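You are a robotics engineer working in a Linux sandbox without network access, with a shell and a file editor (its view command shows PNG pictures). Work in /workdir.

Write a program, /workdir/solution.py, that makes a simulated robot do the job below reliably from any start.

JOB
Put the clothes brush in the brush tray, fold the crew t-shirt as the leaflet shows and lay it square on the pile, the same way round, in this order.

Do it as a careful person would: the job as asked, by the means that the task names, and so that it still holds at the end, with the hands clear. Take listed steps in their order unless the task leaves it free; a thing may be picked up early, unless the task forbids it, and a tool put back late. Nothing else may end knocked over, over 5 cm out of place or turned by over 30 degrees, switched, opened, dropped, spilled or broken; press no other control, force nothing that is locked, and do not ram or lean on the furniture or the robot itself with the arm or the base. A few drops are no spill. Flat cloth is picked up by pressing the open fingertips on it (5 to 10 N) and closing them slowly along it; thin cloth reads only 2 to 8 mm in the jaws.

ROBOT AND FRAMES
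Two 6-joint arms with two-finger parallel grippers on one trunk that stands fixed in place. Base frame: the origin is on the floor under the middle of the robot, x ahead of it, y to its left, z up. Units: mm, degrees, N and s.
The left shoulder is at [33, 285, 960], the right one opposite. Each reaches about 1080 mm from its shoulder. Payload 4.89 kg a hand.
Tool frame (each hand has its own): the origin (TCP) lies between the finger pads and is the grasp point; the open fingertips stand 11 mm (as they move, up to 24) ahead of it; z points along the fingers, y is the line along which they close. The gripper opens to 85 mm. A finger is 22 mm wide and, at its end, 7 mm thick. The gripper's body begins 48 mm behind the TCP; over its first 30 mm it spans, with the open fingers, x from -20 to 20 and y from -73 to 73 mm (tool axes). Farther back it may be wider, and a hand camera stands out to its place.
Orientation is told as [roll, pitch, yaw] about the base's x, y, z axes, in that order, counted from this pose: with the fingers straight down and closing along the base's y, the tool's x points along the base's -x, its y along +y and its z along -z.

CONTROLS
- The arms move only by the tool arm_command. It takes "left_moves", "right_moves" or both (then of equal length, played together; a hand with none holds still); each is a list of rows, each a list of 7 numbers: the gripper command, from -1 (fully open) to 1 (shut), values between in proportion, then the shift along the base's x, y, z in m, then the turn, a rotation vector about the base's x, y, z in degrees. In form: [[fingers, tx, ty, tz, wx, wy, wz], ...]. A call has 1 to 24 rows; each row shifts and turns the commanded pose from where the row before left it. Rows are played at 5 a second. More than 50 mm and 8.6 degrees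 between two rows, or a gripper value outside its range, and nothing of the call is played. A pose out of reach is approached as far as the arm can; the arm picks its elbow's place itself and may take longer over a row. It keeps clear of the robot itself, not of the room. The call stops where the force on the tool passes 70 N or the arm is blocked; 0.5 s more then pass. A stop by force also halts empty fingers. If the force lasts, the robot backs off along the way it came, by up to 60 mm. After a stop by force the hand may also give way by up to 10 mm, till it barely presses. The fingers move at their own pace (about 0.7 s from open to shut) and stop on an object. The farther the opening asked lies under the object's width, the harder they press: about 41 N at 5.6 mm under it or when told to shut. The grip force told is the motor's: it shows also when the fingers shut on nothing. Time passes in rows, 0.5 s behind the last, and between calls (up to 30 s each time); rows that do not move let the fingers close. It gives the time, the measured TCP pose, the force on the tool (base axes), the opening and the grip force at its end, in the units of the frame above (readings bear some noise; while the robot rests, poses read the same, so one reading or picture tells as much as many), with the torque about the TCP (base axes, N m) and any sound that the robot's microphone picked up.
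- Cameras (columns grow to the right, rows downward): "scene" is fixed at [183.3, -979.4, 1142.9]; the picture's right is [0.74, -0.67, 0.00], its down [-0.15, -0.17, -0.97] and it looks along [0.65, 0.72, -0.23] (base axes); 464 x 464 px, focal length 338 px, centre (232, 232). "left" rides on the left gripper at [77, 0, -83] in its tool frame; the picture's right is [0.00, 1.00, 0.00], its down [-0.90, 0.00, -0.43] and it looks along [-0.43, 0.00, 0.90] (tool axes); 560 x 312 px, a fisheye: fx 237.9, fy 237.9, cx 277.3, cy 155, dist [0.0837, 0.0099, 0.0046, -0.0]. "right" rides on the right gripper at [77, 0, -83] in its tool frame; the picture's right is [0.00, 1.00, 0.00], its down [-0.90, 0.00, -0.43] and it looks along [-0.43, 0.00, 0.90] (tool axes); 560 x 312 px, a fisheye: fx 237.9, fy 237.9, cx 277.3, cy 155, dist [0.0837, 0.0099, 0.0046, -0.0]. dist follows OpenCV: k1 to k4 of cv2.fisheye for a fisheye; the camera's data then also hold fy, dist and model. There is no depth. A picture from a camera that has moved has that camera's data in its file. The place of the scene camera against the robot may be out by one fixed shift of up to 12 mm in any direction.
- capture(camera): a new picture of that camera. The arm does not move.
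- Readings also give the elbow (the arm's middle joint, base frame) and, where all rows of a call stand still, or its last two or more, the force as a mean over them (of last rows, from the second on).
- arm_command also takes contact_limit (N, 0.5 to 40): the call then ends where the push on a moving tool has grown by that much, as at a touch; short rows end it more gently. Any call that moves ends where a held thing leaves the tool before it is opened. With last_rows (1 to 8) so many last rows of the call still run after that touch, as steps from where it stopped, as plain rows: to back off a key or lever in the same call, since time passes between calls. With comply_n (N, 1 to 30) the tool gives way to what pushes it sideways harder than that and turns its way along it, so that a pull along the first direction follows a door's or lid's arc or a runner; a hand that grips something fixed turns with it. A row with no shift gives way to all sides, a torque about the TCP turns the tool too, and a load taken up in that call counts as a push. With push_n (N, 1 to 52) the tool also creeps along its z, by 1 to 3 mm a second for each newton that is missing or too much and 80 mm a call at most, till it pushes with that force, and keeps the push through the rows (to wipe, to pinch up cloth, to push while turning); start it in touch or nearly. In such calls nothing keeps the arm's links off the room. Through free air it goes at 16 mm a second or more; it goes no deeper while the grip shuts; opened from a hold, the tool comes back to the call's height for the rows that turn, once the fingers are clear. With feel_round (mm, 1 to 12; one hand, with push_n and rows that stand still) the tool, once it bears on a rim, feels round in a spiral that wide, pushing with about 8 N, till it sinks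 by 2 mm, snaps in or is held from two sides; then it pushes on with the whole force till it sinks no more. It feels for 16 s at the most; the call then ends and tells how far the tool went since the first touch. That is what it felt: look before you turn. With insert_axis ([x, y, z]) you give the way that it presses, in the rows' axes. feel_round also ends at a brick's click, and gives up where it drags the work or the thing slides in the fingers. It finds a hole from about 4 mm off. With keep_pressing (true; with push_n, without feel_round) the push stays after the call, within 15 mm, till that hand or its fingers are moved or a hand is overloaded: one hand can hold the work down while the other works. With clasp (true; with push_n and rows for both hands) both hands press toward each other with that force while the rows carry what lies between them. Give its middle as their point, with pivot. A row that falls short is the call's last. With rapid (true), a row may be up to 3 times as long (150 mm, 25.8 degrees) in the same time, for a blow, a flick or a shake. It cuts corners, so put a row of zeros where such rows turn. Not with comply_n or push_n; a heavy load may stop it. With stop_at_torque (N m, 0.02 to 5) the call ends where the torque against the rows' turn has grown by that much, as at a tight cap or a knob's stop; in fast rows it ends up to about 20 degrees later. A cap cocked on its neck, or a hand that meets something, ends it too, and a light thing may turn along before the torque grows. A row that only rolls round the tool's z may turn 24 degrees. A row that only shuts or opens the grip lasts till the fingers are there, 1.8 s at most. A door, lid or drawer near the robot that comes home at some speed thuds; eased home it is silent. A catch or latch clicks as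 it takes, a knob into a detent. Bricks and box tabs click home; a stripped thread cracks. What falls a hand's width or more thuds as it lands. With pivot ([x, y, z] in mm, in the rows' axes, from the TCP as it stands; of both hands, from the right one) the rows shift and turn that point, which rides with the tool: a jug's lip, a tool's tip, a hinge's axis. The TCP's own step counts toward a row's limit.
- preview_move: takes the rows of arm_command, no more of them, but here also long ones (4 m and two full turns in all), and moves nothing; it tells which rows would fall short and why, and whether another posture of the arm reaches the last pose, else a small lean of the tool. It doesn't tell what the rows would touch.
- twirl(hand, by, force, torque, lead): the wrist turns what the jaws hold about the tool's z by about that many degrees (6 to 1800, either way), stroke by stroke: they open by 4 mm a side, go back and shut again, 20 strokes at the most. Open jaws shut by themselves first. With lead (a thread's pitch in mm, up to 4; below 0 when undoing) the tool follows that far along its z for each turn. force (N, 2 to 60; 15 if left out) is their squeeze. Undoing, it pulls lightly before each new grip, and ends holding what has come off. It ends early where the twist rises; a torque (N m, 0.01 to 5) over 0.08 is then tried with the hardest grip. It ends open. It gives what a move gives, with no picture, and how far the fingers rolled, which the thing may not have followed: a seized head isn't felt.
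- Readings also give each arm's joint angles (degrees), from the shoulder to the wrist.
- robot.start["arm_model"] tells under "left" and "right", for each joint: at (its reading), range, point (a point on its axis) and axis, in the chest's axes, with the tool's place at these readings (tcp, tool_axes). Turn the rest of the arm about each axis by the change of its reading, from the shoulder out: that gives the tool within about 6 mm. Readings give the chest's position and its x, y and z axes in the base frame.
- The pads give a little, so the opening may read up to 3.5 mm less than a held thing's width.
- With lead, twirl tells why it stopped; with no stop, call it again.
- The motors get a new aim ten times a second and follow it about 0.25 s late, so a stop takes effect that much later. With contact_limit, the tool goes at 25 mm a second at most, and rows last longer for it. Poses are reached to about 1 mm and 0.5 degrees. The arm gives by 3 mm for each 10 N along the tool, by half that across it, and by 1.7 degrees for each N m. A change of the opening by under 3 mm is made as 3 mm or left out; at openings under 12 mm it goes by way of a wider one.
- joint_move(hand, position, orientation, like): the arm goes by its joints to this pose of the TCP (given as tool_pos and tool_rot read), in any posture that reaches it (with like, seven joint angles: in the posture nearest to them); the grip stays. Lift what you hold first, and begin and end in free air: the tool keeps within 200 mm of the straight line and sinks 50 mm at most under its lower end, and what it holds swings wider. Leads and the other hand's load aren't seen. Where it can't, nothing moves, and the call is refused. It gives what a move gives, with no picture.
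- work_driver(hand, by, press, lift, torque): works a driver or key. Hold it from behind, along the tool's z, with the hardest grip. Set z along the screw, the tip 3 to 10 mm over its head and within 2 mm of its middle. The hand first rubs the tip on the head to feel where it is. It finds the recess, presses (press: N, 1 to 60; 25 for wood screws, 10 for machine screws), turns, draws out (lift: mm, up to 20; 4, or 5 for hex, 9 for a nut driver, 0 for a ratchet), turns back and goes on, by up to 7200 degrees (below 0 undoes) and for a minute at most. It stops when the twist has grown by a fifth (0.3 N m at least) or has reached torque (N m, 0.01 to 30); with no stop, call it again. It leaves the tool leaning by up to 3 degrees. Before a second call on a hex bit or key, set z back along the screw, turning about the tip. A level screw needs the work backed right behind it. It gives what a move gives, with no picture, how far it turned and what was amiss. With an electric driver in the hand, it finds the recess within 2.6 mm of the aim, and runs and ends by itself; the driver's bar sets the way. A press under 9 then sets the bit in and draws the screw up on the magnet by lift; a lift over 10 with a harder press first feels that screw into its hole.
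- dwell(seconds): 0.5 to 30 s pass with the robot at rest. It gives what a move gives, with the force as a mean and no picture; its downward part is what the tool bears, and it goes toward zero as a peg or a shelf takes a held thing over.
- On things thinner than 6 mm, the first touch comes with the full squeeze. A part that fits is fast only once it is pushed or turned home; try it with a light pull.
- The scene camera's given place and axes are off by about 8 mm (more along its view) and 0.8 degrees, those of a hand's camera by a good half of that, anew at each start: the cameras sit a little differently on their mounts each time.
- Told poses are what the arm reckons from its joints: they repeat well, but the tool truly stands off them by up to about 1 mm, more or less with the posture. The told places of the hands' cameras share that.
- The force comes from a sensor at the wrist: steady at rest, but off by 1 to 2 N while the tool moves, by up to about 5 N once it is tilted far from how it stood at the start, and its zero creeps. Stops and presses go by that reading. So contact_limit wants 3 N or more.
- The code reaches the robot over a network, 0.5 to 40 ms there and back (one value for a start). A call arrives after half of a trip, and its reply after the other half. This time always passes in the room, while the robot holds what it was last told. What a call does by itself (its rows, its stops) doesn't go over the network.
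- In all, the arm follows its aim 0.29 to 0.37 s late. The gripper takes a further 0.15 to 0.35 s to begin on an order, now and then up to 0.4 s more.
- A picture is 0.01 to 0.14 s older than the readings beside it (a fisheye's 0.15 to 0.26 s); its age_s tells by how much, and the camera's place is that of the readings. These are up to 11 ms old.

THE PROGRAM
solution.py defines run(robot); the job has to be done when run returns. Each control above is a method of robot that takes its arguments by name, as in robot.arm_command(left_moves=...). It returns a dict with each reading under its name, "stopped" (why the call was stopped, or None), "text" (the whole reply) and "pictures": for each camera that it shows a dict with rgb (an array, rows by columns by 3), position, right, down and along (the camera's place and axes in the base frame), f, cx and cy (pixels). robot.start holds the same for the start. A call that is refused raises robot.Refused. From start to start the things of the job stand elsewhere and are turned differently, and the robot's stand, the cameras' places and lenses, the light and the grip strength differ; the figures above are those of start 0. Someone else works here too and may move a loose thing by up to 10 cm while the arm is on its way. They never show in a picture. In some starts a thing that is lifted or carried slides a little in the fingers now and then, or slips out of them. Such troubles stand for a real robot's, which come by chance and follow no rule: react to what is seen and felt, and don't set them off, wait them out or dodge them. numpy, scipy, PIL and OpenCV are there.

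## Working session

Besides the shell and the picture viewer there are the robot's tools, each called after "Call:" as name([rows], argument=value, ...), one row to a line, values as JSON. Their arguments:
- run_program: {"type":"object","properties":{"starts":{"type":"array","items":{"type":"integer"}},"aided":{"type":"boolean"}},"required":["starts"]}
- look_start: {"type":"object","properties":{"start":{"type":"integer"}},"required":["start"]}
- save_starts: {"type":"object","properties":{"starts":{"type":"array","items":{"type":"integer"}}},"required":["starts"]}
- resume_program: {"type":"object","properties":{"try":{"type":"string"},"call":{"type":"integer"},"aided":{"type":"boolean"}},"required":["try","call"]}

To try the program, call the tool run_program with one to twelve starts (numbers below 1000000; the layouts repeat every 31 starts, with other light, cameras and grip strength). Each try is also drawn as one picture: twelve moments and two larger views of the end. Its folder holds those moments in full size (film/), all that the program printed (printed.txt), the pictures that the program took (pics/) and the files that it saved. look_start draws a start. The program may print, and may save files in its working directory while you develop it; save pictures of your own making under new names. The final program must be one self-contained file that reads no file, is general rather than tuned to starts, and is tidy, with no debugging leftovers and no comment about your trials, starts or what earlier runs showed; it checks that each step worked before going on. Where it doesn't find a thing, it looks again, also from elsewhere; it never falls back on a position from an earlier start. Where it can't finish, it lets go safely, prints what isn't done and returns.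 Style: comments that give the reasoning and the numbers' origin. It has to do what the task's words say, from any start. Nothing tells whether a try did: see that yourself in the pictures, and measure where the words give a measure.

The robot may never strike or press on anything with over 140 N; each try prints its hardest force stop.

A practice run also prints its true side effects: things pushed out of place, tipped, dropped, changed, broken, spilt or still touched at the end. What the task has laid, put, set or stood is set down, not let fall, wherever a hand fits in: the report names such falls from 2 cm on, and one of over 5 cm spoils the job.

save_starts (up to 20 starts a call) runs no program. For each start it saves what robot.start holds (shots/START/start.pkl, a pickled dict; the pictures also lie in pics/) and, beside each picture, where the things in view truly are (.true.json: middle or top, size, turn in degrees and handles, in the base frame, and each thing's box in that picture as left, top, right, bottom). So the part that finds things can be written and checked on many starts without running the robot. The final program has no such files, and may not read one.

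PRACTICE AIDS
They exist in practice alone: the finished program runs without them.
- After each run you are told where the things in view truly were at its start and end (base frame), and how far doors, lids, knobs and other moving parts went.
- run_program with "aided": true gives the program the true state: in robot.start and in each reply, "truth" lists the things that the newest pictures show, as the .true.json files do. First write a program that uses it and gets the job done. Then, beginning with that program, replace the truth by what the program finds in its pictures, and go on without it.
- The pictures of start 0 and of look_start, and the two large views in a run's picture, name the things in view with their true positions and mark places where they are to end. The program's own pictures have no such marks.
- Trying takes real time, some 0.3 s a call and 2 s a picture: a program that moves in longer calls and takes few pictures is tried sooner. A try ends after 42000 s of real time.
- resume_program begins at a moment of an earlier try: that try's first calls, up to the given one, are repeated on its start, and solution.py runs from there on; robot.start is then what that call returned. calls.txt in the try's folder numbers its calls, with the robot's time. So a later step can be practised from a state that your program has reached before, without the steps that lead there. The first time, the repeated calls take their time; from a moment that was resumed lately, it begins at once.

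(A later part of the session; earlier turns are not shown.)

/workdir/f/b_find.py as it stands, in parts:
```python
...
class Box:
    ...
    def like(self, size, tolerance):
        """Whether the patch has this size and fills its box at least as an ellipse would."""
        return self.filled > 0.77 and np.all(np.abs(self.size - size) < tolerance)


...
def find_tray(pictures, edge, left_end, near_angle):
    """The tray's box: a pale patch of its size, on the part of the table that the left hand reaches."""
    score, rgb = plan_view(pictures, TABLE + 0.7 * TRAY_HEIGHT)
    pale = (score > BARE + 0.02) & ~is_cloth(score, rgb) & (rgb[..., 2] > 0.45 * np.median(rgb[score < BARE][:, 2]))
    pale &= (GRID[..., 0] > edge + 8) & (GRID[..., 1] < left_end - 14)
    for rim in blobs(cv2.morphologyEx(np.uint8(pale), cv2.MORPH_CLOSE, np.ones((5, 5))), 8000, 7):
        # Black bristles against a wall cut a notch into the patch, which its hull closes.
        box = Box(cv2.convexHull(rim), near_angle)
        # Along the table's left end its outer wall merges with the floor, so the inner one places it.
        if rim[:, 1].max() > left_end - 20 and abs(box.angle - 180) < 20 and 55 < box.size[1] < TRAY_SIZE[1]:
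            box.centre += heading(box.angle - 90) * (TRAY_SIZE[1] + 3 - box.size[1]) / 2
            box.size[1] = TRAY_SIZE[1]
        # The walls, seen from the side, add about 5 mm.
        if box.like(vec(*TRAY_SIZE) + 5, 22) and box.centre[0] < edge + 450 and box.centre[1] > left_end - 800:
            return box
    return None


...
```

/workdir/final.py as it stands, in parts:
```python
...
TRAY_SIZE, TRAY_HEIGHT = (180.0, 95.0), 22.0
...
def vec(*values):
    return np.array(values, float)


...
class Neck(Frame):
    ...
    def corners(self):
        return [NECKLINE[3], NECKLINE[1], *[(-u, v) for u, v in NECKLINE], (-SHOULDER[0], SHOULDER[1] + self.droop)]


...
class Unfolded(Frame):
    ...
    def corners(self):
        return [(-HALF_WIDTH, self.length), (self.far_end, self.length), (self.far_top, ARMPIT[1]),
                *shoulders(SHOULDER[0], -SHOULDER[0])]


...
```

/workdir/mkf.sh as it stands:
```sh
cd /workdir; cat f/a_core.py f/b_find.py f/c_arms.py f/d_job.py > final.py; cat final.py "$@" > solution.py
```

```bash
cd /workdir; head -c 29000 f/d_job.py
```

```text
# ------------------------------------------------------------------ taking hold of cloth

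def sink(turn, gap):
    """How far the fingertips' lowest corner lies under the tip.

    A finger is 22 mm wide, and it draws back by up to 13 mm as the jaws open.
    """
    return 11 * abs(turn[2, 0]) + (gap / 2 + 5) * abs(turn[2, 1]) + (13 * (gap / OPEN) ** 2.5 - 2) * turn[2, 2]


@dataclass
class Spot:
    """Where and how a hand's open fingertips come down on cloth."""
    place: np.ndarray
    turn: np.ndarray
    gap: float
    height: float = 0.0  # of the lowest corner over the table
    force: float = 6.5  # within the 5 to 10 N that pick up flat cloth; 0 for cloth that stands free
    inward: np.ndarray = None  # for a bite: the way from the cloth's edge into it,
    rim: np.ndarray = None  # and the point of that edge, if a close picture is to correct it
    lean: float = 0.0

    @property
    def tip(self):
        return at(self.place, TABLE + self.height + sink(self.turn, self.gap))

    def wider(self):
        """The same with 12 mm more between the fingers; in a bite, the outer finger keeps its place."""
        place = self.place if self.inward is None else self.place + 6 * self.inward
        return replace(self, gap=self.gap + 12, place=place)


def bite(hand, point, inward, yaw, depth, gap, layers, least_lean=0):
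    """A pinch across the cloth's edge at point, the inner finger landing depth inside it.

    With the outer finger on the bare table, the jaws gather every layer and not just the top ones.
    The hand leans only in the plane of its pads, so that both fingers bear alike, and is tipped by
    the thickness under the inner one (0.8 mm a layer when pressed, 1.5 mm when free).
    """
    place = point + heading(inward) * (depth - gap / 2)
    turn = leaning(hand, at(place, TABLE), yaw, (yaw + 90) % 180 - 90, least_lean)
    lean = round(math.degrees(math.acos(min(-turn[2, 2], 1))))
    if depth > gap + 3:
        height = 0.4 * layers
    else:
        height, turn = 0.0, swung(turn, math.degrees(0.8 * layers / gap), inward)
    return Spot(place, turn, gap, height, inward=heading(inward), rim=at(point, TABLE + 1.5 * layers), lean=lean)


def press(arms, spots):
    """Bring the open fingertips down on their spots until each hand bears with its force."""
    tips = {hand: spot.tip for hand, spot in spots.items()}
    # The last, still row lets the force reading and the picture settle.
    arms.move({hand: (tips[hand] + 80 * UP, spot.turn, spot.gap) for hand, spot in spots.items()},
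              {hand: (tips[hand] + 35 * UP,) for hand in spots}, dict.fromkeys(spots, ()), batch=10)
    free = {hand: arms.push(hand) for hand in spots}
    for hand, spot in spots.items():
        if spot.rim is not None:
            points = spot.rim[:2] + np.outer([-4, 0, 4], [-spot.inward[1], spot.inward[0]])
            offsets = edge_offsets(arms.picture(hand), points, np.tile(-spot.inward, (3, 1)), spot.rim[2], 18)
            if np.isfinite(offsets).any():
                tips[hand][:2] -= np.nanmedian(offsets) * spot.inward
    arms.move({hand: (tips[hand] + 9 * UP,) for hand in spots}, {hand: (tips[hand],) for hand in spots})
    for _ in range(5):
        short = {hand: spot.force - arms.push(hand) + free[hand] for hand, spot in spots.items() if spot.force}
        if all(-0.55 < missing / spots[hand].force < 0.35 for hand, missing in short.items()):
            return
        # The arm gives 0.3 mm for each N, and the cloth a little more.
        arms.move({hand: (arms.tip(hand) - np.clip(0.42 * missing, -3, 2.7) * UP,) for hand, missing in short.items()})


def pinch(arms, spots, thickness=EMPTY):
    """Pinch the cloth at the spots and lift it a little.

    A hand that holds less than thickness bites again, wider. The third time any hold will do.
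    """
    for least in (thickness, thickness, EMPTY):
        press(arms, spots)
        with suppress(Slipped):
            # The fingers reach farther as they shut, so the hand rises to keep the force as it is.
            arms.move({hand: (arms.tip(hand) + 1.6 * UP, None, 0) for hand in spots})
            arms.move(*[{hand: (arms.tip(hand) + lift * UP,) for hand in spots} for lift in (3, 14)])
        spots = {hand: spot.wider() for hand, spot in spots.items() if arms.gap(hand) < least}
        if not spots:
            return
        arms.set_jaws(spots, 34)
    raise GiveUp('the cloth does not come up in the fingers')


def carry(arms, *ways, **options):
    """A move with the shirt in both hands."""
    arms.move(*ways, **options)
    if not all(map(arms.holds, HANDS)):
        raise Slipped('the shirt slipped out of the fingers')


def let_go(arms, hands, gap, onward=(0, 0)):
    """Open and draw the fingers out. A stroke onward first tips the pinched pleats over, so they lie flat."""
    opening = {hand: (None, None, gap) for hand in hands}
    stroke = {hand: (arms.tip(hand) + at(onward, -5.0),) for hand in hands} | {'step': 20}
    rising = {hand: (arms.tip(hand) + at(onward, 35.0) - 45 * arms.turn(hand)[:, 2],) for hand in hands}
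    arms.move(*([opening, stroke, rising] if any(onward) else [opening, rising]))


def carry_flap(arms, goals, yaws, onward):
    """Take the pinched edge over to the goals, each hand turning from its first yaw to its second.

    The arch is lower than a half circle, so the flap stays slack and doesn't lift the rest. At its
    end the fingers trail, which leaves the edge lying on the side that they came from.
    """
    middle, end, tilt = {}, {}, -20 if onward[0] > 0 else 20
    for hand in HANDS:
        start, goal = arms.tip(hand), at(goals[hand], TABLE + 25)
        apex = (start + goal) / 2 + 0.36 * distance(goal, start) * UP
        middle[hand] = apex, leaning(hand, apex, np.mean(yaws[hand]), 0, max(tilt, 0))
        end[hand] = goal, leaning(hand, goal, yaws[hand][1], 0, tilt)
    carry(arms, middle, end, step=38)
    let_go(arms, HANDS, 26, 45 * onward)


def pinch_end(arms, shirt, inset, depth, gap, layers, force=Spot.force, thickness=EMPTY):
    """Pinch the folded shirt's lower end, inset from both sides: the left hand far, the right hand near.

    Returns the points of the cloth that are now at the fingertips, and the hands' leans.
    """
    far_corner, near_corner = shirt(shirt.far_end, shirt.far_length), shirt(shirt.near_end, shirt.near_length)
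    inward = bearing(far_corner - near_corner) + 90
    how = inward, inward - 90, depth, gap, layers
    far = bite('left', far_corner - inset * shirt.across, *how)
    # Upright hands need 232 mm between them; closer together, they must lean apart.
    apart = 6 + max(0, round(0.28 * (232 - shirt.widths[1] + 2 * inset)))
    near = bite('right', near_corner + inset * shirt.across, *how, least_lean=far.lean + apart)
    pinch(arms, {'left': replace(far, force=force), 'right': replace(near, force=force)}, thickness)
    places = {hand: arms.tip(hand)[:2] + heading(inward) * gap / 2 for hand in HANDS}
    return places, {'left': far.lean, 'right': near.lean}


# ------------------------------------------------------------------ the job

# The points of the shirt, as (u, v), that end up at the fingertips when it is taken from the heap.
CUFF_HOLD, HEM_HOLD = (322, 153), (188, LENGTH)

# The hem corner that is thrown over the chest hangs free from the heap's top, this far from the
# collar (u, v) and this high over the table.
LOOSE_CORNER, LOOSE_CORNER_HEIGHT = (141.5, 113), 20.0


class Job:
    """The steps, and what is known of the table and the things on it."""

    def __init__(self, robot):
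        self.arms = Arms(robot)
        self.edge = self.left_end = None
        self.tray = self.tray_home = self.brush_in_tray = None
        self.pile = self.pile_home = self.pile_picture = self.print_pattern = None
        self.shirt = None
        self.flaws = []

    # ---- looking

    def look(self, **goals):
        """Pictures from these hand poses. A still row goes first, since a picture is up to 0.26 s old."""
        self.arms.move(goals, dict.fromkeys(goals, ()))
        return [self.arms.picture(hand) for hand in goals]

    def overview(self, left=380, right=-300, x=600):
        """Both cameras 550 mm over the table, at these y: together they see all that the hands reach."""
        return self.look(left=eye_at(vec(x, left, TABLE + 550)), right=eye_at(vec(x, right, TABLE + 550)))

    def search(self, what, finder, left=380, right=-300):
        """What the finder makes of an overview; if nothing, of one from elsewhere."""
        for view in ((left, right), (left + 140, right - 180), (left - 100, right, 550)):
            found = finder(self.overview(*view))
            if found is not None:
                return found
        raise GiveUp(f'{what} cannot be found')

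    def survey(self):
        """Work out how the hand cameras sit, then find the table and the tray."""
        left, right = vec(600, 380, TABLE + 550), vec(600, -300, TABLE + 550)
        turned = self.look(left=eye_at(left, -90), right=eye_at(right, 90))
        tilted = self.look(left=eye_at(left, aside=-40), right=eye_at(right, aside=40))
        for hand, *pictures in zip(HANDS, self.overview(), turned, tilted):
            self.arms.mount[hand] = mount_error(*pictures)
        self.edge, self.left_end = self.search('the table', find_table)
        self.tray = self.search('the tray', self.see_tray)

    # ---- brush and tray

    def see_tray(self, pictures):
        return find_tray(pictures, self.edge, self.left_end, self.tray.angle if self.tray else 90)

    def look_into_tray(self):
        """See from straight above where the tray is and whether both ends of the brush lie in it."""
        for _ in range(3):
            pictures = self.look(left=eye_at(at(self.tray.centre, TABLE + 320), tilt=-10))
            tray, before = self.see_tray(pictures), self.tray
            self.tray = tray or self.search('the tray', self.see_tray)
            if tray and distance(tray.centre, before.centre) < 45:
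                break
        self.brush_in_tray = False
        if brush := find_brush(pictures, self.edge):
            top, angle = brush
            ends = top[:2] + np.outer([1, -1], heading(angle)) * BRUSH_SIZE[0] / 2 - self.tray.centre
            along_and_across = np.abs(ends @ np.transpose([heading(self.tray.angle), heading(self.tray.angle + 90)]))
            self.brush_in_tray = np.all(along_and_across < vec(TRAY_SIZE[0], TRAY_SIZE[1] - BRUSH_SIZE[1] + 7) / 2)

    def stow_brush(self):
        """Only the left hand reaches the tray; where it doesn't reach the brush, the right one brings that nearer."""
        def brush_and_pictures(pictures):
            found = find_brush(pictures, self.edge)
            return found and (*found, pictures)

        arms = self.arms
        for _ in range(7):
            top, angle, pictures = self.search('the brush', brush_and_pictures)
            hand = 'left' if stretch('left', top - 25 * UP, tool(angle)) < REACH + 16 else 'right'
            spot = None if hand == 'left' else self.free_spot(pictures)
            with suppress(Slipped):
                hanging = self.take_brush(hand, top, angle)
                if hanging and hand == 'left':
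                    self.brush_into_tray(hanging)
                elif hanging:
                    self.set_brush_down(hand, at(spot, TABLE + hanging), 0)
            # The jaws open just wide of the brush at first, as they may be between the tray's walls.
            arms.set_jaws([hand], min(max(arms.gap(hand), BRUSH_SIZE[1]) + 14, OPEN))
            arms.move({hand: (at(arms.tip(hand), max(arms.tip(hand)[2], TABLE + 150)),)}, {hand: (None, None, OPEN)})
            if hand == 'left':
                self.look_into_tray()
                if self.brush_in_tray:
                    return
        raise GiveUp('the brush does not get into the tray')

    def holds_brush(self, hand):
        return 28 < self.arms.gap(hand) < 50

    def take_brush(self, hand, top, angle):
        """Lift the brush. Returns how far its underside is below the tip, or None if it wasn't taken."""
        arms = self.arms
        arms.move({other: REST[other] for other in HANDS if other != hand})
        # It may have been moved meanwhile, so it is followed until two looks agree.
        for _ in range(3):
            hover = top + 108 * UP
            found = find_brush(self.look(**{hand: (hover, leaning(hand, hover, angle), OPEN)}), self.edge)
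            if not found:
                return None
            before, (top, angle) = top, found
            if distance(top, before) < 20:
                break
        arms.move({hand: (top + 10 * UP, leaning(hand, top, angle), 70)})
        # The fingertips go down beside it to 9 mm over what it lies on; a touch means they have missed.
        if arms.move({hand: (top - 24 * UP,)}, contact_limit=8):
            return None
        arms.set_jaws([hand], 0)
        if not self.holds_brush(hand):
            return None
        hanging = arms.tip(hand)[2] - top[2] + BRUSH_HEIGHT
        arms.move({hand: (at(arms.tip(hand), max(top[2] + 10, TABLE + 100)),)}, step=30)
        return hanging

    def free_spot(self, pictures):
        """The clearest bit of table, for the brush lying along x, that both hands reach upright."""
        room = CELL * cv2.distanceTransform(np.uint8(plan_view(pictures, TABLE)[0] < 0.2), cv2.DIST_L2, 5)
        room = cv2.erode(room, np.ones((int(80 / CELL), 1)))[::4, ::4].ravel()
        spots = GRID[::4, ::4].reshape(-1, 2)
        for index in np.argsort(-room):
            if room[index] < BRUSH_SIZE[1] / 2 + 5:
                break
            x, y = spot = spots[index]
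            reached = (stretch(hand, at(spot, TABLE + 10), tool()) < REACH + 8 for hand in HANDS)
            if x < 900 and abs(y) < 330 and all(reached):
                return spot
        raise GiveUp('there is no free place to pass the brush to the left hand')

    def set_brush_down(self, hand, tip, angle):
        """Carry the brush over tip and lower it until it touches."""
        arms = self.arms
        arms.move({hand: (at(tip, arms.tip(hand)[2]), tool(angle))}, {hand: (tip + 30 * UP,)})
        if self.holds_brush(hand):
            arms.move({hand: (tip - 14 * UP,)}, step=3.2, contact_limit=4)

    def brush_into_tray(self, hanging):
        """The tray may have been moved too, so it is looked at first, from beside it where the brush hides nothing."""
        for offset in ((40, -200, 200), (0, -240, 300), (60, -130, 330)):
            tray = self.see_tray(self.look(left=(at(self.tray.centre, TABLE) + offset, tool())))
            if tray:
                self.tray = tray
                break
        # 10 mm off the middle leaves room for a finger at the tray's left wall; its floor is 4 mm thick.
        spot = self.tray.centre - 10 * heading(self.tray.angle)
        self.set_brush_down('left', at(spot, TABLE + 4 + hanging), self.tray.angle - 180)

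    def shift_tray(self, centre, angle):
        """Draw the tray, just seen from above, to a new place by one end wall."""
        arms = self.arms

        def wall(middle, facing, outside, up, gap=None):
            tip = at(middle + heading(facing) * (TRAY_SIZE[0] / 2 + outside), TABLE + 10 + up)
            return {'left': (tip, tool(facing - 90), gap)}

        # The jaws open 21 mm to pass between wall and brush. After a miss they aim a little to either side.
        for outside in (0, 4, -3, 8, 0):
            tray = self.tray
            arms.move(wall(tray.centre, tray.angle, outside, 60, gap=21), wall(tray.centre, tray.angle, outside, 22))
            with suppress(Slipped):
                if not arms.move(wall(tray.centre, tray.angle, outside, 0), contact_limit=5):
                    arms.set_jaws(['left'], 0)
                if arms.holds('left') and arms.gap('left') < 10:
                    # It swings round only where its corners are clear of both the shirt and the table's end.
                    clear = wall(vec(self.edge + 115, self.left_end - 150), min(angle, tray.angle), outside, 2)
                    goal = wall(centre, angle, outside, 2)
                    arms.move(*([clear, goal] if abs(angle - tray.angle) > 45 else [goal]))
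                    tray.centre, tray.angle = centre.copy(), angle
            arms.move({'left': (None, None, 21)}, {'left': (arms.tip('left') + 60 * UP,)})
            self.look_into_tray()
            if distance(centre, self.tray.centre) + abs(angle - self.tray.angle) < 18:
                return
        raise GiveUp('the tray does not move')

    def park_tray(self):
        """Lengthwise at the table's left end it takes the least room."""
        self.tray_home = self.tray.centre.copy(), self.tray.angle
        self.shift_tray(vec(self.edge + 115, self.left_end - 50), 180)

    def return_tray(self):
        self.look_into_tray()
        self.shift_tray(*self.tray_home)
        if not self.brush_in_tray:
            self.flaws.append('the brush is no longer seen in the tray')

    # ---- folding

    def fit_shirt(self, pictures, guesses, doubt, z, covered=lambda xy: False):
        """The first fit that matches most of the outline in view, or None if the shirt doesn't have that shape."""
        def hidden(xy):
            return over(self.pile, xy, 15) | (xy[:, 0] < self.edge + 8) | covered(xy)

        fits = (fit_outline(pictures, guess, doubt, z, hidden=hidden) for guess in guesses)
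        return next((shirt for shirt, share in fits if share > 0.5), None)

    def measure(self, guesses, doubt, z):
        """Look at the shirt with one camera over each end, and so check that it has the shape expected."""
        collar, hem = guesses[0](0, vec(60, 600))[:, 1]
        self.shirt = self.search("the shirt's expected outline",
                                 lambda pictures: self.fit_shirt(pictures, guesses, doubt, z),
                                 left=max(collar, 120), right=min(hem, collar - 440, 0))

    def pile_side(self):
        """The greatest y of the pile."""
        return self.pile(-PILE_WIDTH / 2, vec(0, PILE_LENGTH))[:, 1].max()

    def take_from_heap(self):
        """The left hand takes the cuff that lies on the left, the right hand the hem corner of the same side."""
        self.see_pile(self.search_pile())
        heap = self.search('the shirt', lambda pictures: find_heap(pictures, self.pile))
        middle = (heap[:, 1].min() + heap[:, 1].max()) / 2
        for back, aside in ((225, 0), (190, 40), (260, -40)):
            eye = vec(heap[:, 0].max() - back, middle + aside, TABLE + 340)
            pictures = self.look(left=eye_at(eye + (0, 200, 0)), right=eye_at(eye - (0, 170, 0)))
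            necks = [neck.pose for picture in pictures if (neck := find_neck(picture, self.pile))]
            if necks:
                break
        else:
            raise GiveUp("the shirt's collar cannot be found")
        neck = Frame(*np.mean(necks, 0))
        # The cuff's corner is the heap's outermost point along the sleeve, which slopes by 0.45.
        cuff, corner = heap[(vec(1, -0.45) @ neck.of(heap)).argmin()], neck(*LOOSE_CORNER)
        # The right hand slants in under the heap's top, so that it takes the corner alone.
        slanted = leaning('right', at(corner, TABLE + 28), neck.angle, neck.angle + 19, least=25)
        on_cuff = bite('left', cuff + 2 * neck.up, neck.angle - 58, neck.angle + 32, depth=38, gap=40, layers=2)
        pinch(self.arms, {'left': on_cuff, 'right': Spot(corner, slanted, 40, LOOSE_CORNER_HEIGHT, force=0)})

    def shoulder_lies_flat(self):
        """Behind the held cuff, the shirt's top edge slopes by a third; tucked under, by a quarter or less."""
        back = vec(110, 150, 190, 230)
        points = self.arms.tip('left')[:2] + (0, 50) - np.outer(back, (1, 0))
        offsets = edge_offsets(self.look(left=())[0], points, np.tile(vec(0, 1), (4, 1)), TABLE + 5, 90)
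        seen = np.isfinite(offsets)
        return seen.sum() > 1 and np.polyfit(back[seen], offsets[seen], 1)[0] > 0.295

    def spread(self):
        """Hang the shirt out in front of the table and draw it back over the edge, which smooths it."""
        arms, edge = self.arms, self.edge
        # The hands stay 15 mm closer than their points of the cloth, which keeps it flat but not stretched.
        span, ahead = HEM_HOLD[1] - CUFF_HOLD[1] - 15, CUFF_HOLD[0] - HEM_HOLD[0]
        hem_y = max(self.pile_side() + 65, min(self.left_end - 825, -150))

        def holding(cuff, hem, aside=0):
            """Cuff and hem corner, each so far beyond the table's edge and so high over its top."""
            tips = {'left': vec(edge + cuff[0], hem_y + aside + span, TABLE + cuff[1]),
                    'right': vec(edge + hem[0], hem_y + aside, TABLE + hem[1])}
            return {hand: (tips[hand], leaning(hand, tips[hand], yaw)) for hand, yaw in zip(HANDS, (90, -30))}

        def hanging(x):
            """From 440 mm up, the shirt's lower side just clears the table."""
            return holding((x, 440 + ahead), (x, 440))

        def lying(x, height):
            return holding((x, height), (x - ahead, height))

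        # The first lift parts the hands only a little: the hem has to come off the chest before they can.
        lifted = {hand: tip for hand, (tip, _) in hanging(0).items()}
        carry(arms, {'left': (arms.tip('left') + (-60, 40, 155),), 'right': (arms.tip('right') + (-80, -60, 175),)},
              {'left': (lifted['left'] - (0, 45, 0), tool(60)), 'right': (lifted['right'] + (0, 20, 0), tool(-15))})
        for tries_left in (2, 1, 0):
            carry(arms, hanging(-150), step=30)
            # Nothing holds the shoulder, so it curls. The table's edge strokes it out again if it meets
            # the sleeve close under the fingers, and if the shirt comes onto it aslant, hem end first.
            carry(arms, holding((-130, 45), (-130, 37), aside=130), step=40)
            carry(arms, holding((10, 42), (-40, 37), aside=20), step=32)
            carry(arms, lying(120, 42), step=30)
            carry(arms, lying(330, 31), step=36)
            if self.shoulder_lies_flat():
                break
            if tries_left:
                carry(arms, hanging(30))
        else:
            self.flaws.append("the shirt's far shoulder is not seen to lie smooth")
        # Then as far as the left hand reaches with a lean of 34 degrees; more would put its wrist on the table.
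        drawn = 520
        while stretch('left', lying(drawn, 20)['left'][0], tool(90, 34, 6)) > REACH:
            drawn -= 5
        carry(arms, lying(drawn, 20), step=36)

        # The left hand keeps the cuff for the first fold, and hides the sleeve while the right one looks.
        let_go(arms, ['right'], 45, (45, 0))
        cuff = arms.tip('left')[:2]
        guess = Unfolded(*Frame.about(cuff, CUFF_HOLD, 90).pose, HALF_WIDTH - 8, HALF_WIDTH - 3, LENGTH)
        for x, y in ((620, 230), (580, 150), (660, 100)):
            self.shirt = self.fit_shirt(self.look(right=eye_at(vec(x, hem_y + y, TABLE + 510), tilt=10)), [guess],
                                        (30, 30, 5, 15, 15, 8), TABLE + 4, lambda xy: distance(xy, cuff) < 230)
            if self.shirt:
                return
        raise GiveUp('the shirt does not lie flat')

    def fold_far_side(self):
        """Fold along u = 142, half of the pile's width."""
        shirt, fold, depth = self.shirt, PILE_WIDTH / 2 - 1, 36
        # The hem corner is taken anew, now that it is seen: aslant, as a bite along an edge would crumple it.
        rim, inward = shirt(shirt.far_end, shirt.length - 12), shirt.angle + 60
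        pinch(self.arms, {'right': bite('right', rim, inward, inward - 90, depth, gap=40, layers=2)})
        u, v = shirt.of(rim + depth * heading(inward))
        # Each held point goes to its mirror image in the fold, less what the bend and the pinch use up.
        goals = {'left': shirt(-70, 140), 'right': shirt(2 * fold - u + 10, v)}
        carry_flap(self.arms, goals, {'left': (90, 90), 'right': (inward - 90, inward - 30)}, -shirt.across)
        guess = HalfFolded(*shirt.pose, fold, fold, 9 - HALF_WIDTH, shirt.length, cuff_out=8, cuff_down=0)
        self.measure([guess], (15, 15, 3, 25, 25, 3, 8, 3, 3), TABLE + 6)

    def slide(self, goal, points, doubt, z):
        """Slide the shirt to the goal frame by pressing on two of its points; unlike a pinch, this leaves no pleats."""
        arms = self.arms
        for _ in range(2):
            shirt, spots = self.shirt, {}
            spin = Rotation.from_euler('z', goal.angle - shirt.angle, degrees=True).as_matrix()
            for hand, point in points.items():
                # The hand turns with the cloth, and keeps the lean that the farther end of its way needs.
                start, end = shirt(*point), goal(*point)
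                outbound = distance(end, BASE[hand][:2]) > distance(start, BASE[hand][:2])
                farther = end if outbound else start
                turn = leaning(hand, at(farther, TABLE + 5), outward(hand, farther))
                spots[hand] = Spot(start, spin.T @ turn if outbound else turn, 30, height=2.6, force=5.5)
            press(arms, spots)
            arms.move({hand: (at(goal(*point), arms.tip(hand)[2]), spin @ arms.turn(hand))
                       for hand, point in points.items()}, step=32, batch=7)
            arms.move({hand: (arms.tip(hand) + (-25, 0, 70),) for hand in HANDS})
            # The shirt may have followed all the way, part of it, or not at all.
            self.measure([shirt.moved(*pose) for pose in np.linspace(goal.pose, shirt.pose, 3)], doubt, z)
            if all(distance(self.shirt(*point), goal(*point)) < 40 for point in points.values()):
                return
        raise GiveUp('the shirt does not slide')

    def push_away(self):
        """Slide the shirt until its near hem corner and cuff lie on the table, turned no more than that needs."""
        shirt = self.shirt
        points = {'left': (shirt.far_top - 70, 95), 'right': (shirt.far_end - 30, shirt.length - 50)}
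        far_corner = shirt.far_end, shirt.length
        for angle in np.arange(86, 70, -0.25):
            goal = Frame.about(vec(self.edge + 30, 0), (shirt.near_end, shirt.length), angle)
            goal.y += shirt(*far_corner)[1] - goal(*far_corner)[1] + 10
            at_full_reach = stretch('left', at(goal(*points['left']), TABLE + 10), tool(6, 36, 6)) > REACH - 2
            if at_full_reach or goal(*shirt.cuff(CUFF_TOP))[0] > self.edge + 24:
                break
        self.slide(goal, points, (30, 30, 4, 8, 8, 12, 10, 12, 12), TABLE + 6)

    def fold_near_side(self):
        shirt = self.shirt
        # The second fold makes up for the first: at the top partly, so that the collar stays in the
        # middle. Both ends are kept under the pile's width, as the packet spreads when it is turned
        # over, most of all at the sleeves.
        near_top = np.clip(0.6 * shirt.far_top - 0.8 * (PILE_WIDTH - 13), -150, -122)
        near_end = np.clip(shirt.far_end - (PILE_WIDTH - 4), -168, -118)
        fold = shirt(near_top, top_edge(near_top)), shirt(near_end, shirt.length)
        rims = {'left': shirt(*vec(*shirt.cuff(CUFF_TOP)) + (2, 5)), 'right': shirt(shirt.near_end, shirt.length - 18)}
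        yaws = {'left': shirt.angle - 180, 'right': shirt.angle}
        spots, goals, gap = {}, {}, 40
        # The hands stop short of the mirror images by what their stroke onward then adds.
        for hand, depth, short in (('left', 38, 20), ('right', 30, 14)):
            # The outer finger must come down on the table, 8 mm in from its edge at least.
            depth = max(depth, self.edge + 8 + gap - rims[hand][0])
            spots[hand] = bite(hand, rims[hand], shirt.angle - 90, yaws[hand], depth, gap, layers=2)
            if rims[hand][0] < self.edge + 12:
                spots[hand].rim = None
            goals[hand] = mirrored(rims[hand] + depth * shirt.across, *fold) - short * shirt.across
        pinch(self.arms, spots)
        carry_flap(self.arms, goals, {hand: (yaw, yaw) for hand, yaw in yaws.items()}, shirt.across)
        guess = Folded(*shirt.pose, shirt.far_top, shirt.far_end, near_top, near_end, shirt.length, shirt.length)
        self.measure([guess], (20, 20, 3, 8, 8, 25, 25, 8, 8), TABLE + 9)

    def draw_near(self):
        """Slide the shirt along the table's edge, between tray and pile: only there do both hands reach its hem."""
        shirt = self.shirt
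        skew = math.degrees(math.atan2(shirt.near_top - shirt.near_end, shirt.near_length))
        beside_pile = self.pile_side() + 10 + max(shirt.far_length, shirt.near_length)
        collar_y = max(min(self.left_end - 122, self.edge - 45), beside_pile)
        goal = Frame(self.edge + 16 - shirt.near_top, collar_y, 90 + skew)
        points = {'left': (shirt.near_top + 22, 85), 'right': (shirt.near_end + 22, shirt.near_length - 45)}
  
```

```bash
cd /workdir; tail -c +29001 f/d_job.py; echo ------; cat x29.py
```

```text
      self.slide(goal, points, (30, 30, 4, 8, 8, 12, 12, 8, 8), TABLE + 9)

    def fold_hem(self):
        arms, shirt = self.arms, self.shirt
        places, leans = pinch_end(arms, shirt, min(24, (shirt.widths[1] - 232) / 2), depth=24, gap=30, layers=4)
        held = {hand: shirt.of(place) for hand, place in places.items()}
        # The hem's middle goes onto the shoulders' middle. The bend takes up 4 mm.
        aside = (shirt.far_top + shirt.near_top - shirt.far_end - shirt.near_end) / 2
        crease = FOLDED_LENGTH + 4
        flap = np.mean([v for _, v in held.values()]) - crease

        def way(frame, along, height, aside, pitch=0):
            """Along goes from 1, lying flat, through 0, over the crease, to -1, folded."""
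            tips = {hand: at(frame(u + aside, crease + along * (v - crease)), TABLE + height)
                    for hand, (u, v) in held.items()}
            return {hand: (tip, pitched(hand, tip, frame.angle - 90, leans[hand], pitch)) for hand, tip in tips.items()}

        # Lifting the hem draws the shirt after it. That is used to bring it to the right, by as much
        # as the right hand needs to reach the collar; then the collar is looked at again.
        drawn = max(shirt(0, crease)[1] - (540 - 0.7 * self.edge), 25)
        collar = CollarEnd(*shirt(0, drawn), shirt.angle, shirt.far_top, shirt.near_top)
        carry(arms, way(collar, 160 / flap, flap - 5, 0.2 * aside), way(collar, 0, flap - 5, 0.5 * aside),
              step=42, batch=10)
        seen, share = fit_outline(self.look(left=(), right=()), collar, (15, 30, 3, 0.1, 0.1), TABLE + 6)
        collar = seen if share > 0.4 else collar
        carry(arms, way(collar, -1, 32, aside, pitch=-25), step=36, batch=10)
        let_go(arms, HANDS, 26, 35 * collar.up)

        guess = Folded(*collar.pose, shirt.far_top, (shirt.far_top + shirt.far_end) / 2,
                       shirt.near_top, (shirt.near_top + shirt.near_end) / 2, FOLDED_LENGTH, FOLDED_LENGTH)
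        self.measure([guess], (15, 20, 3, 6, 10, 6, 10, 25, 25), TABLE + 13)
        size = vec(*self.shirt.widths, self.shirt.length)
        print('Folded: {:.0f} mm wide at the collar, {:.0f} at the crease, {:.0f} long.'.format(*size))
        if np.abs(size - (FOLDED_WIDTH, FOLDED_WIDTH, FOLDED_LENGTH)).max() > TOLERANCE:
            self.flaws.append("the folded shirt's size is off the leaflet's")

    # ---- the pile

    def views_of_pile(self, guess):
        """Pictures from 450 mm over the pile, one at a time: as far over it as the right hand gets, then from aside."""
        for u in (0, -70, 70):
            goals = [eye_at(at(guess(u, v), PILE_TOP + 450), tilt=-8) for v in range(230, 380, 10)]
            yield self.look(right=min(goals, key=lambda goal: max(stretch('right', *goal[:2]), REACH + 5)))[0]

    def search_pile(self):
        """The pile stands on the right, so the right hand's pictures are the ones that count."""
        return self.search('the pile', lambda pictures: find_pile(pictures[1:]))

    def see_pile(self, guess):
        for picture in self.views_of_pile(guess):
            if pile := fit_pile([picture], guess):
                self.pile, self.pile_picture = pile, picture
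                return
            guess = self.search_pile()
        raise GiveUp("the pile's outline is not clear")

    def see_laid_shirt(self, guess):
        """The laid shirt has the same print as the one under it, which places it more exactly than its outline."""
        for picture in self.views_of_pile(guess):
            if shirt := find_chest(picture, self.print_pattern, guess, PILE_TOP + 16):
                self.shirt = shirt
                return
        raise GiveUp("the shirt's print cannot be found on the pile")

    def push_pile(self, goal):
        """One stroke toward the goal, with the open fingers against the lower shirt. Returns where the pile should be.

        The two fingers steer it. Pushed off its middle it turns, or goes aslant without turning: by
        up to 0.45 of the way, beyond which the fingers would slide along it. They creep by 15 %.
        """
        arms, pile = self.arms, self.pile
        way, spin = goal(*MIDDLE) - pile(*MIDDLE), goal.angle - pile.angle
        side = max((-90, 0, 90), key=lambda side: heading(pile.angle + spin / 2 + side) @ way)
        ahead, leftward = heading(pile.angle + spin / 2 + side), heading(pile.angle + spin / 2 + side + 90)
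        length = max(way @ ahead, 2)
        slant = np.clip(1.15 * (way @ leftward) / length, -0.45, 0.45)
        depth = PILE_WIDTH / 2 if side else PILE_LENGTH - 4 - MIDDLE[1]
        # 125 mm is the mean distance of the pile's underside from its middle, at which friction acts.
        aside = np.clip(depth * slant + 125 ** 2 * math.radians(spin) / length, -85, 85)

        def pose(part, back=0.0, up=0.0):
            angle = pile.angle + side + spin * part
            place = pile(*MIDDLE) + part * length * (ahead + slant * leftward)
            place += aside * heading(angle - 90) - (depth + 4 + back) * heading(angle)
            # The fingers lean into the push, so that the gripper's body stays off the shirts on top.
            turn = eased('right', at(place, TABLE + 5), tool(angle, 12, angle))
            return {'right': (at(place, TABLE + 2 + up + sink(turn, OPEN)), turn, OPEN)}

        arms.move(pose(0, back=24, up=90), pose(0, back=24))
        arms.move(pose(0), pose(0.5), pose(1), step=28, batch=8)
        arms.move(pose(1, back=20), pose(1, back=30, up=100))
        return Frame.about(pile(*MIDDLE) + length * (ahead + slant / 1.15 * leftward), MIDDLE, goal.angle)

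    def bring_pile(self):
        """Push the pile up to a hand's breadth from the packet, where both hands reach all over it."""
        crease_y = outline(self.shirt)[:, 1].min()
        goal = Frame.about(vec(min(self.edge + PILE_LENGTH / 2 + 2, 805), min(crease_y - 205, -70)), MIDDLE, 5)
        self.arms.move({'left': REST['left']})
        self.see_pile(self.pile)
        self.pile_home = self.pile
        for _ in range(3):
            self.see_pile(self.push_pile(goal))
            if distance(self.pile(*MIDDLE), goal(*MIDDLE)) < 45:
                self.print_pattern = chest(self.pile_picture, self.pile, PILE_TOP)
                return
        raise GiveUp('the pile does not slide')

    def lay_on_pile(self):
        """Hang the packet by its crease, set its collar on the pile's and lay it toward the robot: it turns over."""
        arms, shirt = self.arms, self.shirt
        # The packet comes to lie about 2 degrees farther round than the hands that lay it.
        pile = Frame.about(self.pile(*MIDDLE), MIDDLE, self.pile.angle - 2)
        top = shirt((shirt.far_top + shirt.near_top) / 2, top_edge(PILE_WIDTH / 2))
        bottom = shirt((shirt.far_end + shirt.near_end) / 2, shirt.length)
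        packet = Frame.about(top, (0, top_edge(PILE_WIDTH / 2)), bearing(top - bottom))
        # Hands 175 mm apart hold the flaps of both sides shut. Pinched with them, the crease is 5 mm thick at least.
        inset = (shirt.widths[1] - 175) / 2
        places, leans = pinch_end(arms, shirt, inset, depth=36, gap=46, layers=8, force=8, thickness=5)
        held = {hand: packet.of(place) for hand, place in places.items()}
        hang = np.mean([v for _, v in held.values()])

        def holding(place, yaw, height, pitch, laid=False):
            """A hand that holds nearer to the collar stays lower, or farther from the robot, by as much."""
            goals = {}
            for hand, (u, v) in held.items():
                tip = at(place + u * heading(yaw), height) + (v - hang) * (at(heading(yaw + 90), 0.0) if laid else UP)
                goals[hand] = tip, pitched(hand, tip, yaw, leans[hand], pitch)
            return goals

        # The hands begin their quarter turn at once: in line with x, high up, the arms would meet.
        clear, across, lifted = PILE_TOP + hang + 46, pile.angle + 90, packet(-30, hang - 45)
        carry(arms, holding(packet(-10, hang - 25), packet.angle - 78, TABLE + 190, 0),
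              holding(lifted, packet.angle - 58, clear - 20, -8),
              holding((lifted + pile(0, 100)) / 2, pile.angle + 60, clear, -26),
              holding(pile(0, -15), across, clear, -44), step=49, batch=12)
        # The packet is drawn into place as it comes down, which pulls it straight. The hands end 22 mm
        # beyond their points of the cloth: an allowance for its stretch and the slant of the fingers.
        end = hang + 22 + (PILE_LENGTH - 7 - shirt.length) / 2
        carry(arms, holding(pile(0, 125), across, PILE_TOP + 250, -46),
              holding(pile(0, end - 25), across, PILE_TOP + 41, -50, laid=True),
              holding(pile(0, end), across, PILE_TOP + 16, -50, laid=True) | {'step': 20}, step=40, batch=12)
        let_go(arms, HANDS, 20)

        arms.move({'left': REST['left']})
        self.see_laid_shirt(self.pile)
        # The print is off the packet's middle as far as the collar is, on the other side now that it is turned over.
        off = self.pile.of(self.shirt(*MIDDLE)) - MIDDLE - ((shirt.far_top + shirt.near_top) / 2, 0)
        skew = self.shirt.angle - self.pile.angle
        print('Laid: {:.0f} mm across, {:.0f} mm along and {:.1f} degrees off the pile.'.format(*off, skew))
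        if np.abs(off).max() + PILE_LENGTH / 2 * abs(math.radians(skew)) > TOLERANCE:
            self.flaws.append('the shirt does not lie square on the pile')

    def return_pile(self):
        """The shirt now hides the pile's edges, so the pile is followed by the shirt's print."""
        home = self.pile_home
        middle, skew = self.shirt.of(self.pile(*MIDDLE)), self.pile.angle - self.shirt.angle
        for _ in range(4):
            self.see_laid_shirt(self.push_pile(home))
            self.pile = Frame.about(self.shirt(*middle), MIDDLE, self.shirt.angle + skew)
            # A degree moves a corner by about 3 mm.
            if distance(home(*MIDDLE), self.pile(*MIDDLE)) + 3 * abs(home.angle - self.pile.angle) < 18:
                return
        self.flaws.append('the pile is not quite back in its place')

    # ---- ending

    def leave(self):
        """Set down whatever is still held, and take the hands clear."""
        arms = self.arms
        if hands := [hand for hand in HANDS if arms.holds(hand)]:
            # Cloth that hangs in front of the table has to be brought over it first.
            onto = max(self.edge + 150 - min(arms.tip(hand)[0] for hand in hands), 0)
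            tips = {hand: arms.tip(hand) + (onto, 0, 0) for hand in hands}
            arms.move({hand: (tip,) for hand, tip in tips.items()},
                      {hand: (at(tip, min(tip[2], PILE_TOP + 60)),) for hand, tip in tips.items()})
            arms.move({hand: (at(tip, min(tip[2], TABLE + 10)),) for hand, tip in tips.items()}, contact_limit=5)
            let_go(arms, hands, 60)
        arms.move({hand: (at(arms.tip(hand), max(arms.tip(hand)[2], TABLE + 200)),) for hand in HANDS}, REST)


def run(robot):
    job = Job(robot)
    steps = [
        ('look over the table', job.survey),
        ('put the brush in the tray', job.stow_brush),
        ('slide the tray aside', job.park_tray),
        ('take the shirt up', job.take_from_heap),
        ('spread it face down', job.spread),
        ('fold its far side in', job.fold_far_side),
        ('slide its near side onto the table', job.push_away),
        ('fold its near side in', job.fold_near_side),
        ('slide it back', job.draw_near),
        ('fold its hem up', job.fold_hem),
        ('bring the pile near', job.bring_pile),
        ('lay the shirt on the pile', job.lay_on_pile),
        ('put the pile back', job.return_pile),
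        ('put the tray back', job.return_tray),
    ]
    for index, (_, step) in enumerate(steps):
        try:
            step()
        except (GiveUp, robot.Refused) as trouble:
            print(f'Stopped: {trouble}.')
            job.flaws += [name for name, _ in steps[index:]]
            break
    try:
        job.leave()
    except (GiveUp, robot.Refused) as trouble:
        job.flaws.append(f'take the hands clear ({trouble})')
    print('Not done: ' + '; '.join(job.flaws) + '.' if job.flaws else 'Done.')
------


# ---- dev: experiment 029
import os, re, time
N = int(re.findall(r'start(\d+)', os.getcwd())[-1]); K = (N // 31) % 12
def log(*a):
    with open('log.txt', 'a') as f: print(*a, file=f)
def shot(job, what, scene=False):
    p = job.arms.picture('left')
    if scene: job.arms.robot.capture(camera='scene')
    log('shot', what, job.arms.now['t'], job.arms.tip('left').round(), [job.arms.gap(h) for h in HANDS])
    return p

def spread(self):
    arms, edge = self.arms, self.edge
    span, ahead = HEM_HOLD[1] - CUFF_HOLD[1] - 15, CUFF_HOLD[0] - HEM_HOLD[0]
    hem_y = max(self.pile_side() + 65, min(self.left_end - 825, -150))
    def way(cuff, hem, aside=0, yaw=90):
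        return {'left': (vec(edge + cuff[0], hem_y + aside + span, TABLE + cuff[1]), tool(yaw)),
                'right': (vec(edge + hem[0], hem_y + aside, TABLE + hem[1]), tool(-30))}
    carry(arms, {'left': (arms.tip('left') + (-60, 40, 155),), 'right': (arms.tip('right') + (-80, -60, 175),)},
          {'left': (vec(edge, hem_y + span - 45, TABLE + 574), tool(60)), 'right': (vec(edge, hem_y + 20, TABLE + 440), tool(-15))})
    yaws = {'left': 90, 'right': -30}
    x = edge + 520
    while stretch('left', vec(x, hem_y + span, TABLE + 20), tool(90, 34, 6)) > REACH:
        x -= 5
    def flat(x, height):
        tips = {'left': vec(x, hem_y + span, TABLE + height), 'right': vec(x - ahead, hem_y, TABLE + height)}
        return {hand: (tips[hand], leaning(hand, tips[hand], yaws[hand])) for hand in HANDS}
    names = ['level', 'iso', 'steep', 'rub', 'twist']
    path, turn = names[K % 3], K
    for i in range(6):
        yaw = 40 if path == 'forced' else 90
        if i:
            carry(arms, way((30, 574), (30, 440), 0, yaw))
        carry(arms, way((-150, 574), (-150, 440), 0, yaw), step=30)
        if path == 'forced':
            carry(arms, way((-50, 171), (-90, 37), 0, yaw), way((12, 136), (-55, 38), 0, yaw), way((174, 42), (40, 42)))
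        else:
            hem = {'level': 37, 'iso': -85, 'steep': 147, 'rub': 37, 'twist': 37}[path]
            if path == 'rub':
                carry(arms, way((-120, 100), (-120, 37), 250), step=40)
                shot(self, 'lowered')
                carry(arms, way((20, 80), (-35, 37), 190), way((35, 50), (-35, 37), 0), step=30)
            else:
                if path == 'twist':
                    carry(arms, way((-140, 200), (-140, 150), 90, 155))
                    shot(self, 'twisted')
                carry(arms, way((-130, 45), (-130, hem), 130), step=40)
                shot(self, 'lowered', True)
                carry(arms, way((10, 42), (-75 if path == 'iso' else -40, hem), 20), step=32)
            shot(self, 'touch')
            carry(arms, *([way((70, 42), (-65, -25)), way((100, 42), (-45, 37))] if path == 'iso' else [way((119, 42), (-15, 40))]),
                  way((174, 42), (40, 42)), step=30)
        carry(arms, flat(edge + 330, 31), step=36)
        picture, back = shot(self, 'halfway', True), vec(110, 150, 190, 230)
        offsets = edge_offsets(picture, arms.tip('left')[:2] + np.stack([-back, 0 * back + 50], 1), np.tile([0., 1], (4, 1)), TABLE + 5, 90) + 50
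        good = np.nan_to_num(offsets[3], nan=offsets[2] + 10) > 89
        log('cycle', i, path, offsets.round(), 'good' if good else 'BAD')
        if good and i >= 3 or i == 4:
            break
        if good:
            path = 'forced'
        else:
            path, turn = names[turn % 5], turn + 2
    carry(arms, flat(x, 20), step=36)
    let_go(arms, ['right'], 45, (45, 0))
    cuff = vec(x, hem_y + span)
    guess = Unfolded(*Frame.about(cuff, CUFF_HOLD, 90).pose, HALF_WIDTH - 8, HALF_WIDTH - 3, LENGTH)
    self.shirt = self.fit_shirt(self.look(right=eye_at(vec(620, hem_y + 230, TABLE + 510), tilt=10)), [guess],
                                (30, 30, 5, 15, 15, 8), TABLE + 4, lambda xy: distance(xy, cuff) < 230)
    log('spread', self.shirt)
    raise SystemExit
Job.spread = spread
_run = run
def run(robot):
    with suppress(SystemExit):
        _run(robot)
```

```bash
cd /workdir; python3 - <<'E'
import re
p='f/b_find.py'; s=open(p).read()
old="""        # The walls, seen from the side, add about 5 mm.
        if box.like(vec(*TRAY_SIZE) + 5, 22) and box.centre[0] < edge + 450 and box.centre[1] > left_end - 800:
            return box
"""
new="""        # The walls, seen from the side, add about 5 mm. Unlike a sheen on the cloth, the tray has full corners.
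        reached = box.centre[0] < edge + 450 and box.centre[1] > left_end - 800
        if reached and box.like(vec(*TRAY_SIZE) + 5, 22) and box.filled > 0.84:
            return box
"""
assert old in s; open(p,'w').write(s.replace(old,new))
E
cat ttray.py; cat sp3.py; cat hem.py; cat ev2.py; cat st4.py; cat fv.py; nproc; ls runs | tail -30
```

```text
from fv import *
import final_030 as old
from multiprocessing import Pool
def one(d):
    run,s=d[5:].split('_start');R=Run(run,s);fs=[f for f in R.files if 'scene' not in f]
    edge,le=find_table([R.pic(f) for f in fs[4:6]]);out=[];n=0
    for f in fs[4:]:
        if R.eye(f)[2]<1000: continue
        P=R.pic(f)
        for ang in (90,180):
            a,b=old.find_tray([P],edge,le,ang),find_tray([P],edge,le,ang);n+=b is not None
            if (a is None)!=(b is None) or a and distance(a.centre,b.centre)>.5:
                out.append(f'{d[5:]} {os.path.basename(f)} {ang} eye {R.eye(f).round()} old {a and a.centre} new {b and (b.centre,b.size,round(b.angle),round(b.filled,2))}')
    return n,out
if __name__=='__main__':
    with Pool(6) as p: res=p.map(one,sorted(glob.glob('runs/030_*')+glob.glob('runs/027_*')))
    print(sum(n for n,_ in res))
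    for _,o in res:
        for l in o:
            if ' 90 eye' in l: print(l)
from fv import *
from ev import ortho
from mont import mont
ims=[];labs=[]
for run in sys.argv[1:]:
  for d in sorted(glob.glob(f'runs/{run}_start*')):
    fs=[f for f in sorted(glob.glob(d+'/pics/*_right.png')) if '/000_' not in f]
    eye=lambda f:np.array(json.load(open(f[:-4]+'.json'))['position'])
    c=[f for f in fs if 1215<eye(f)[2]<1275 and eye(f)[1]>20 and eye(f)[0]<640]
    if not c: continue
    y=eye(c[0])[1]-230
    a,px=ortho([load(c[0])],Frame(730,y+680,90),TABLE+5,u0=-150,u1=330,v0=600,v1=750,mm=1.3)
    ims.append(a);labs.append(d[5:].replace('_start',' '))
mont(ims,4,'v/sp.png',labs)
from fv import *
from mont import mont
ims=[];labs=[]
for a in sys.argv[1:]:
    run,s=a.split(':');d=f'runs/{run}_start{s}'
    fs=[f for f in sorted(glob.glob(d+'/pics/*.png')) if '/000_' not in f and 'scene' not in f]
    z=[json.load(open(f[:-4]+'.json'))['position'][2] for f in fs]
    k=[i for i in range(len(fs)-3) if 'left' in fs[i] and z[i]<870 and z[i+1]<870 and 1050<z[i+2]<1130][0]
    for j in (k+1,k,k+3):
        ims.append(cv2.resize(cv2.imread(fs[j]),None,fx=.85,fy=.85,interpolation=cv2.INTER_AREA));labs.append(f'{s} {os.path.basename(fs[j])}')
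mont(ims,3,'v/a.png',labs)
# ev2.py RUN out starts : laid shirts at z=795, with the pile's sides dotted
from ev import *
run,out=sys.argv[1:3];ims=[];labs=[]
for s in sys.argv[3:]:
    R=Run(run,s);pile,b,a,l=pile_views(R);P=R.pic(a);z=795
    im,px=ortho([P],pile,z,u0=-200,u1=200,v0=-40,v1=400,mm=float(os.environ.get('MM',1.1)))
    im=np.uint8(np.clip(im*(190/np.percentile(im[...,2],90)),0,255))
    for u in (-143,143):
        for v in range(-5,368,12): cv2.line(im,px(u,v),px(u,v+2),(0,255,0),1)
    for v in (-5,367):
        for u in range(-143,143,12): cv2.line(im,px(u,v),px(u+2,v),(0,255,0),1)
    vs=np.arange(50,330,10.);n=len(vs)
    L=-143-edge_offsets(P,pile(-143+0*vs,vs),np.tile(-pile.across,(n,1)),z,50);Rr=143+edge_offsets(P,pile(143+0*vs,vs),np.tile(pile.across,(n,1)),z,50)
    top=''
    if os.path.exists(R.dir+'/log.txt'):
        m=re.findall(r"'top_z': ([\d.]+)",open(R.dir+'/log.txt').read());top=m[-1] if m else ''
    print(s,'left %.0f right %.0f widest %.0f'%(np.nanmin(L),np.nanmax(Rr),np.nanmax(Rr-L)),'L',L[::5].round(),'R',Rr[::5].round(),top)
    ims.append(im);labs.append(s)
mont(ims,4,out,labs)
# st4.py RUN stage starts... : one stage of many starts
from st import *
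run,k=sys.argv[1],int(sys.argv[2]);ims=[];labs=[]
for s in sys.argv[3:]:
    try: R,out=fits(run,s);sh,share,pics=out[k]
    except Exception as e: print(s,e);continue
    im,px=ortho(pics,Frame(*sh.pose),TABLE+(6,6,9,9,16)[k],u0=-280 if k<2 else -190,u1=190,v0=-30,v1=400 if k==4 else 720,mm=float(os.environ.get('MM',1.1 if k==4 else 1.6)))
    im=np.uint8(np.clip(im*(190/np.percentile(im[...,2],90)),0,255))
    for u in (-143,143):
        for v in range(0,700,16): cv2.line(im,px(u,v),px(u,v+2),(0,255,0),1)
    ims.append(im);labs.append(s)
mont(ims,int(os.environ.get('NC',4 if k==4 else 6)),os.environ.get('OUT','v/a.png'),labs)
# dev loader for the final program's functions + a run's pictures
import glob,json,re,sys,ast,os
from final import *
np.set_printoptions(precision=1, suppress=True, linewidth=200)
def load(f,mount=None):
    d=json.load(open(f[:-4]+'.json'));d['rgb']=cv2.imread(f)[...,::-1].copy()
    p=Picture(d);p.file=f
    return p if mount is None else p.remounted(mount)
class Run:
    def __init__(s,run,n):
        s.dir=f'/workdir/runs/{run}_start{n}';s.files=[f for f in sorted(glob.glob(s.dir+'/pics/*.png')) if '/000_' not in f]
        s.mount={}
        for h in HANDS:
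            t,ti,o=[load(f) for f in [f for f in s.files if h in f][:3]];s.mount[h]=mount_error(o,t,ti)
    def pic(s,f): return load(f,s.mount['left' if 'left' in f else 'right'])
    def eye(s,f): return np.array(json.load(open(f[:-4]+'.json'))['position'])
2
028_start2433
028_start2456
028_start2507
028_start2534
028_start2552
028_start2582
029_start2604
029_start2639
029_start2667
029_start2703
029_start2730
029_start2772
029_start2805
029_start2828
029_start2879
029_start2906
029_start2924
029_start2954
030_start3010
030_start3015
030_start3017
030_start3019
030_start3020
030_start3024
030_start3025
030_start3026
030_start3029
030_start3030
030_start3032
030_start3034
```

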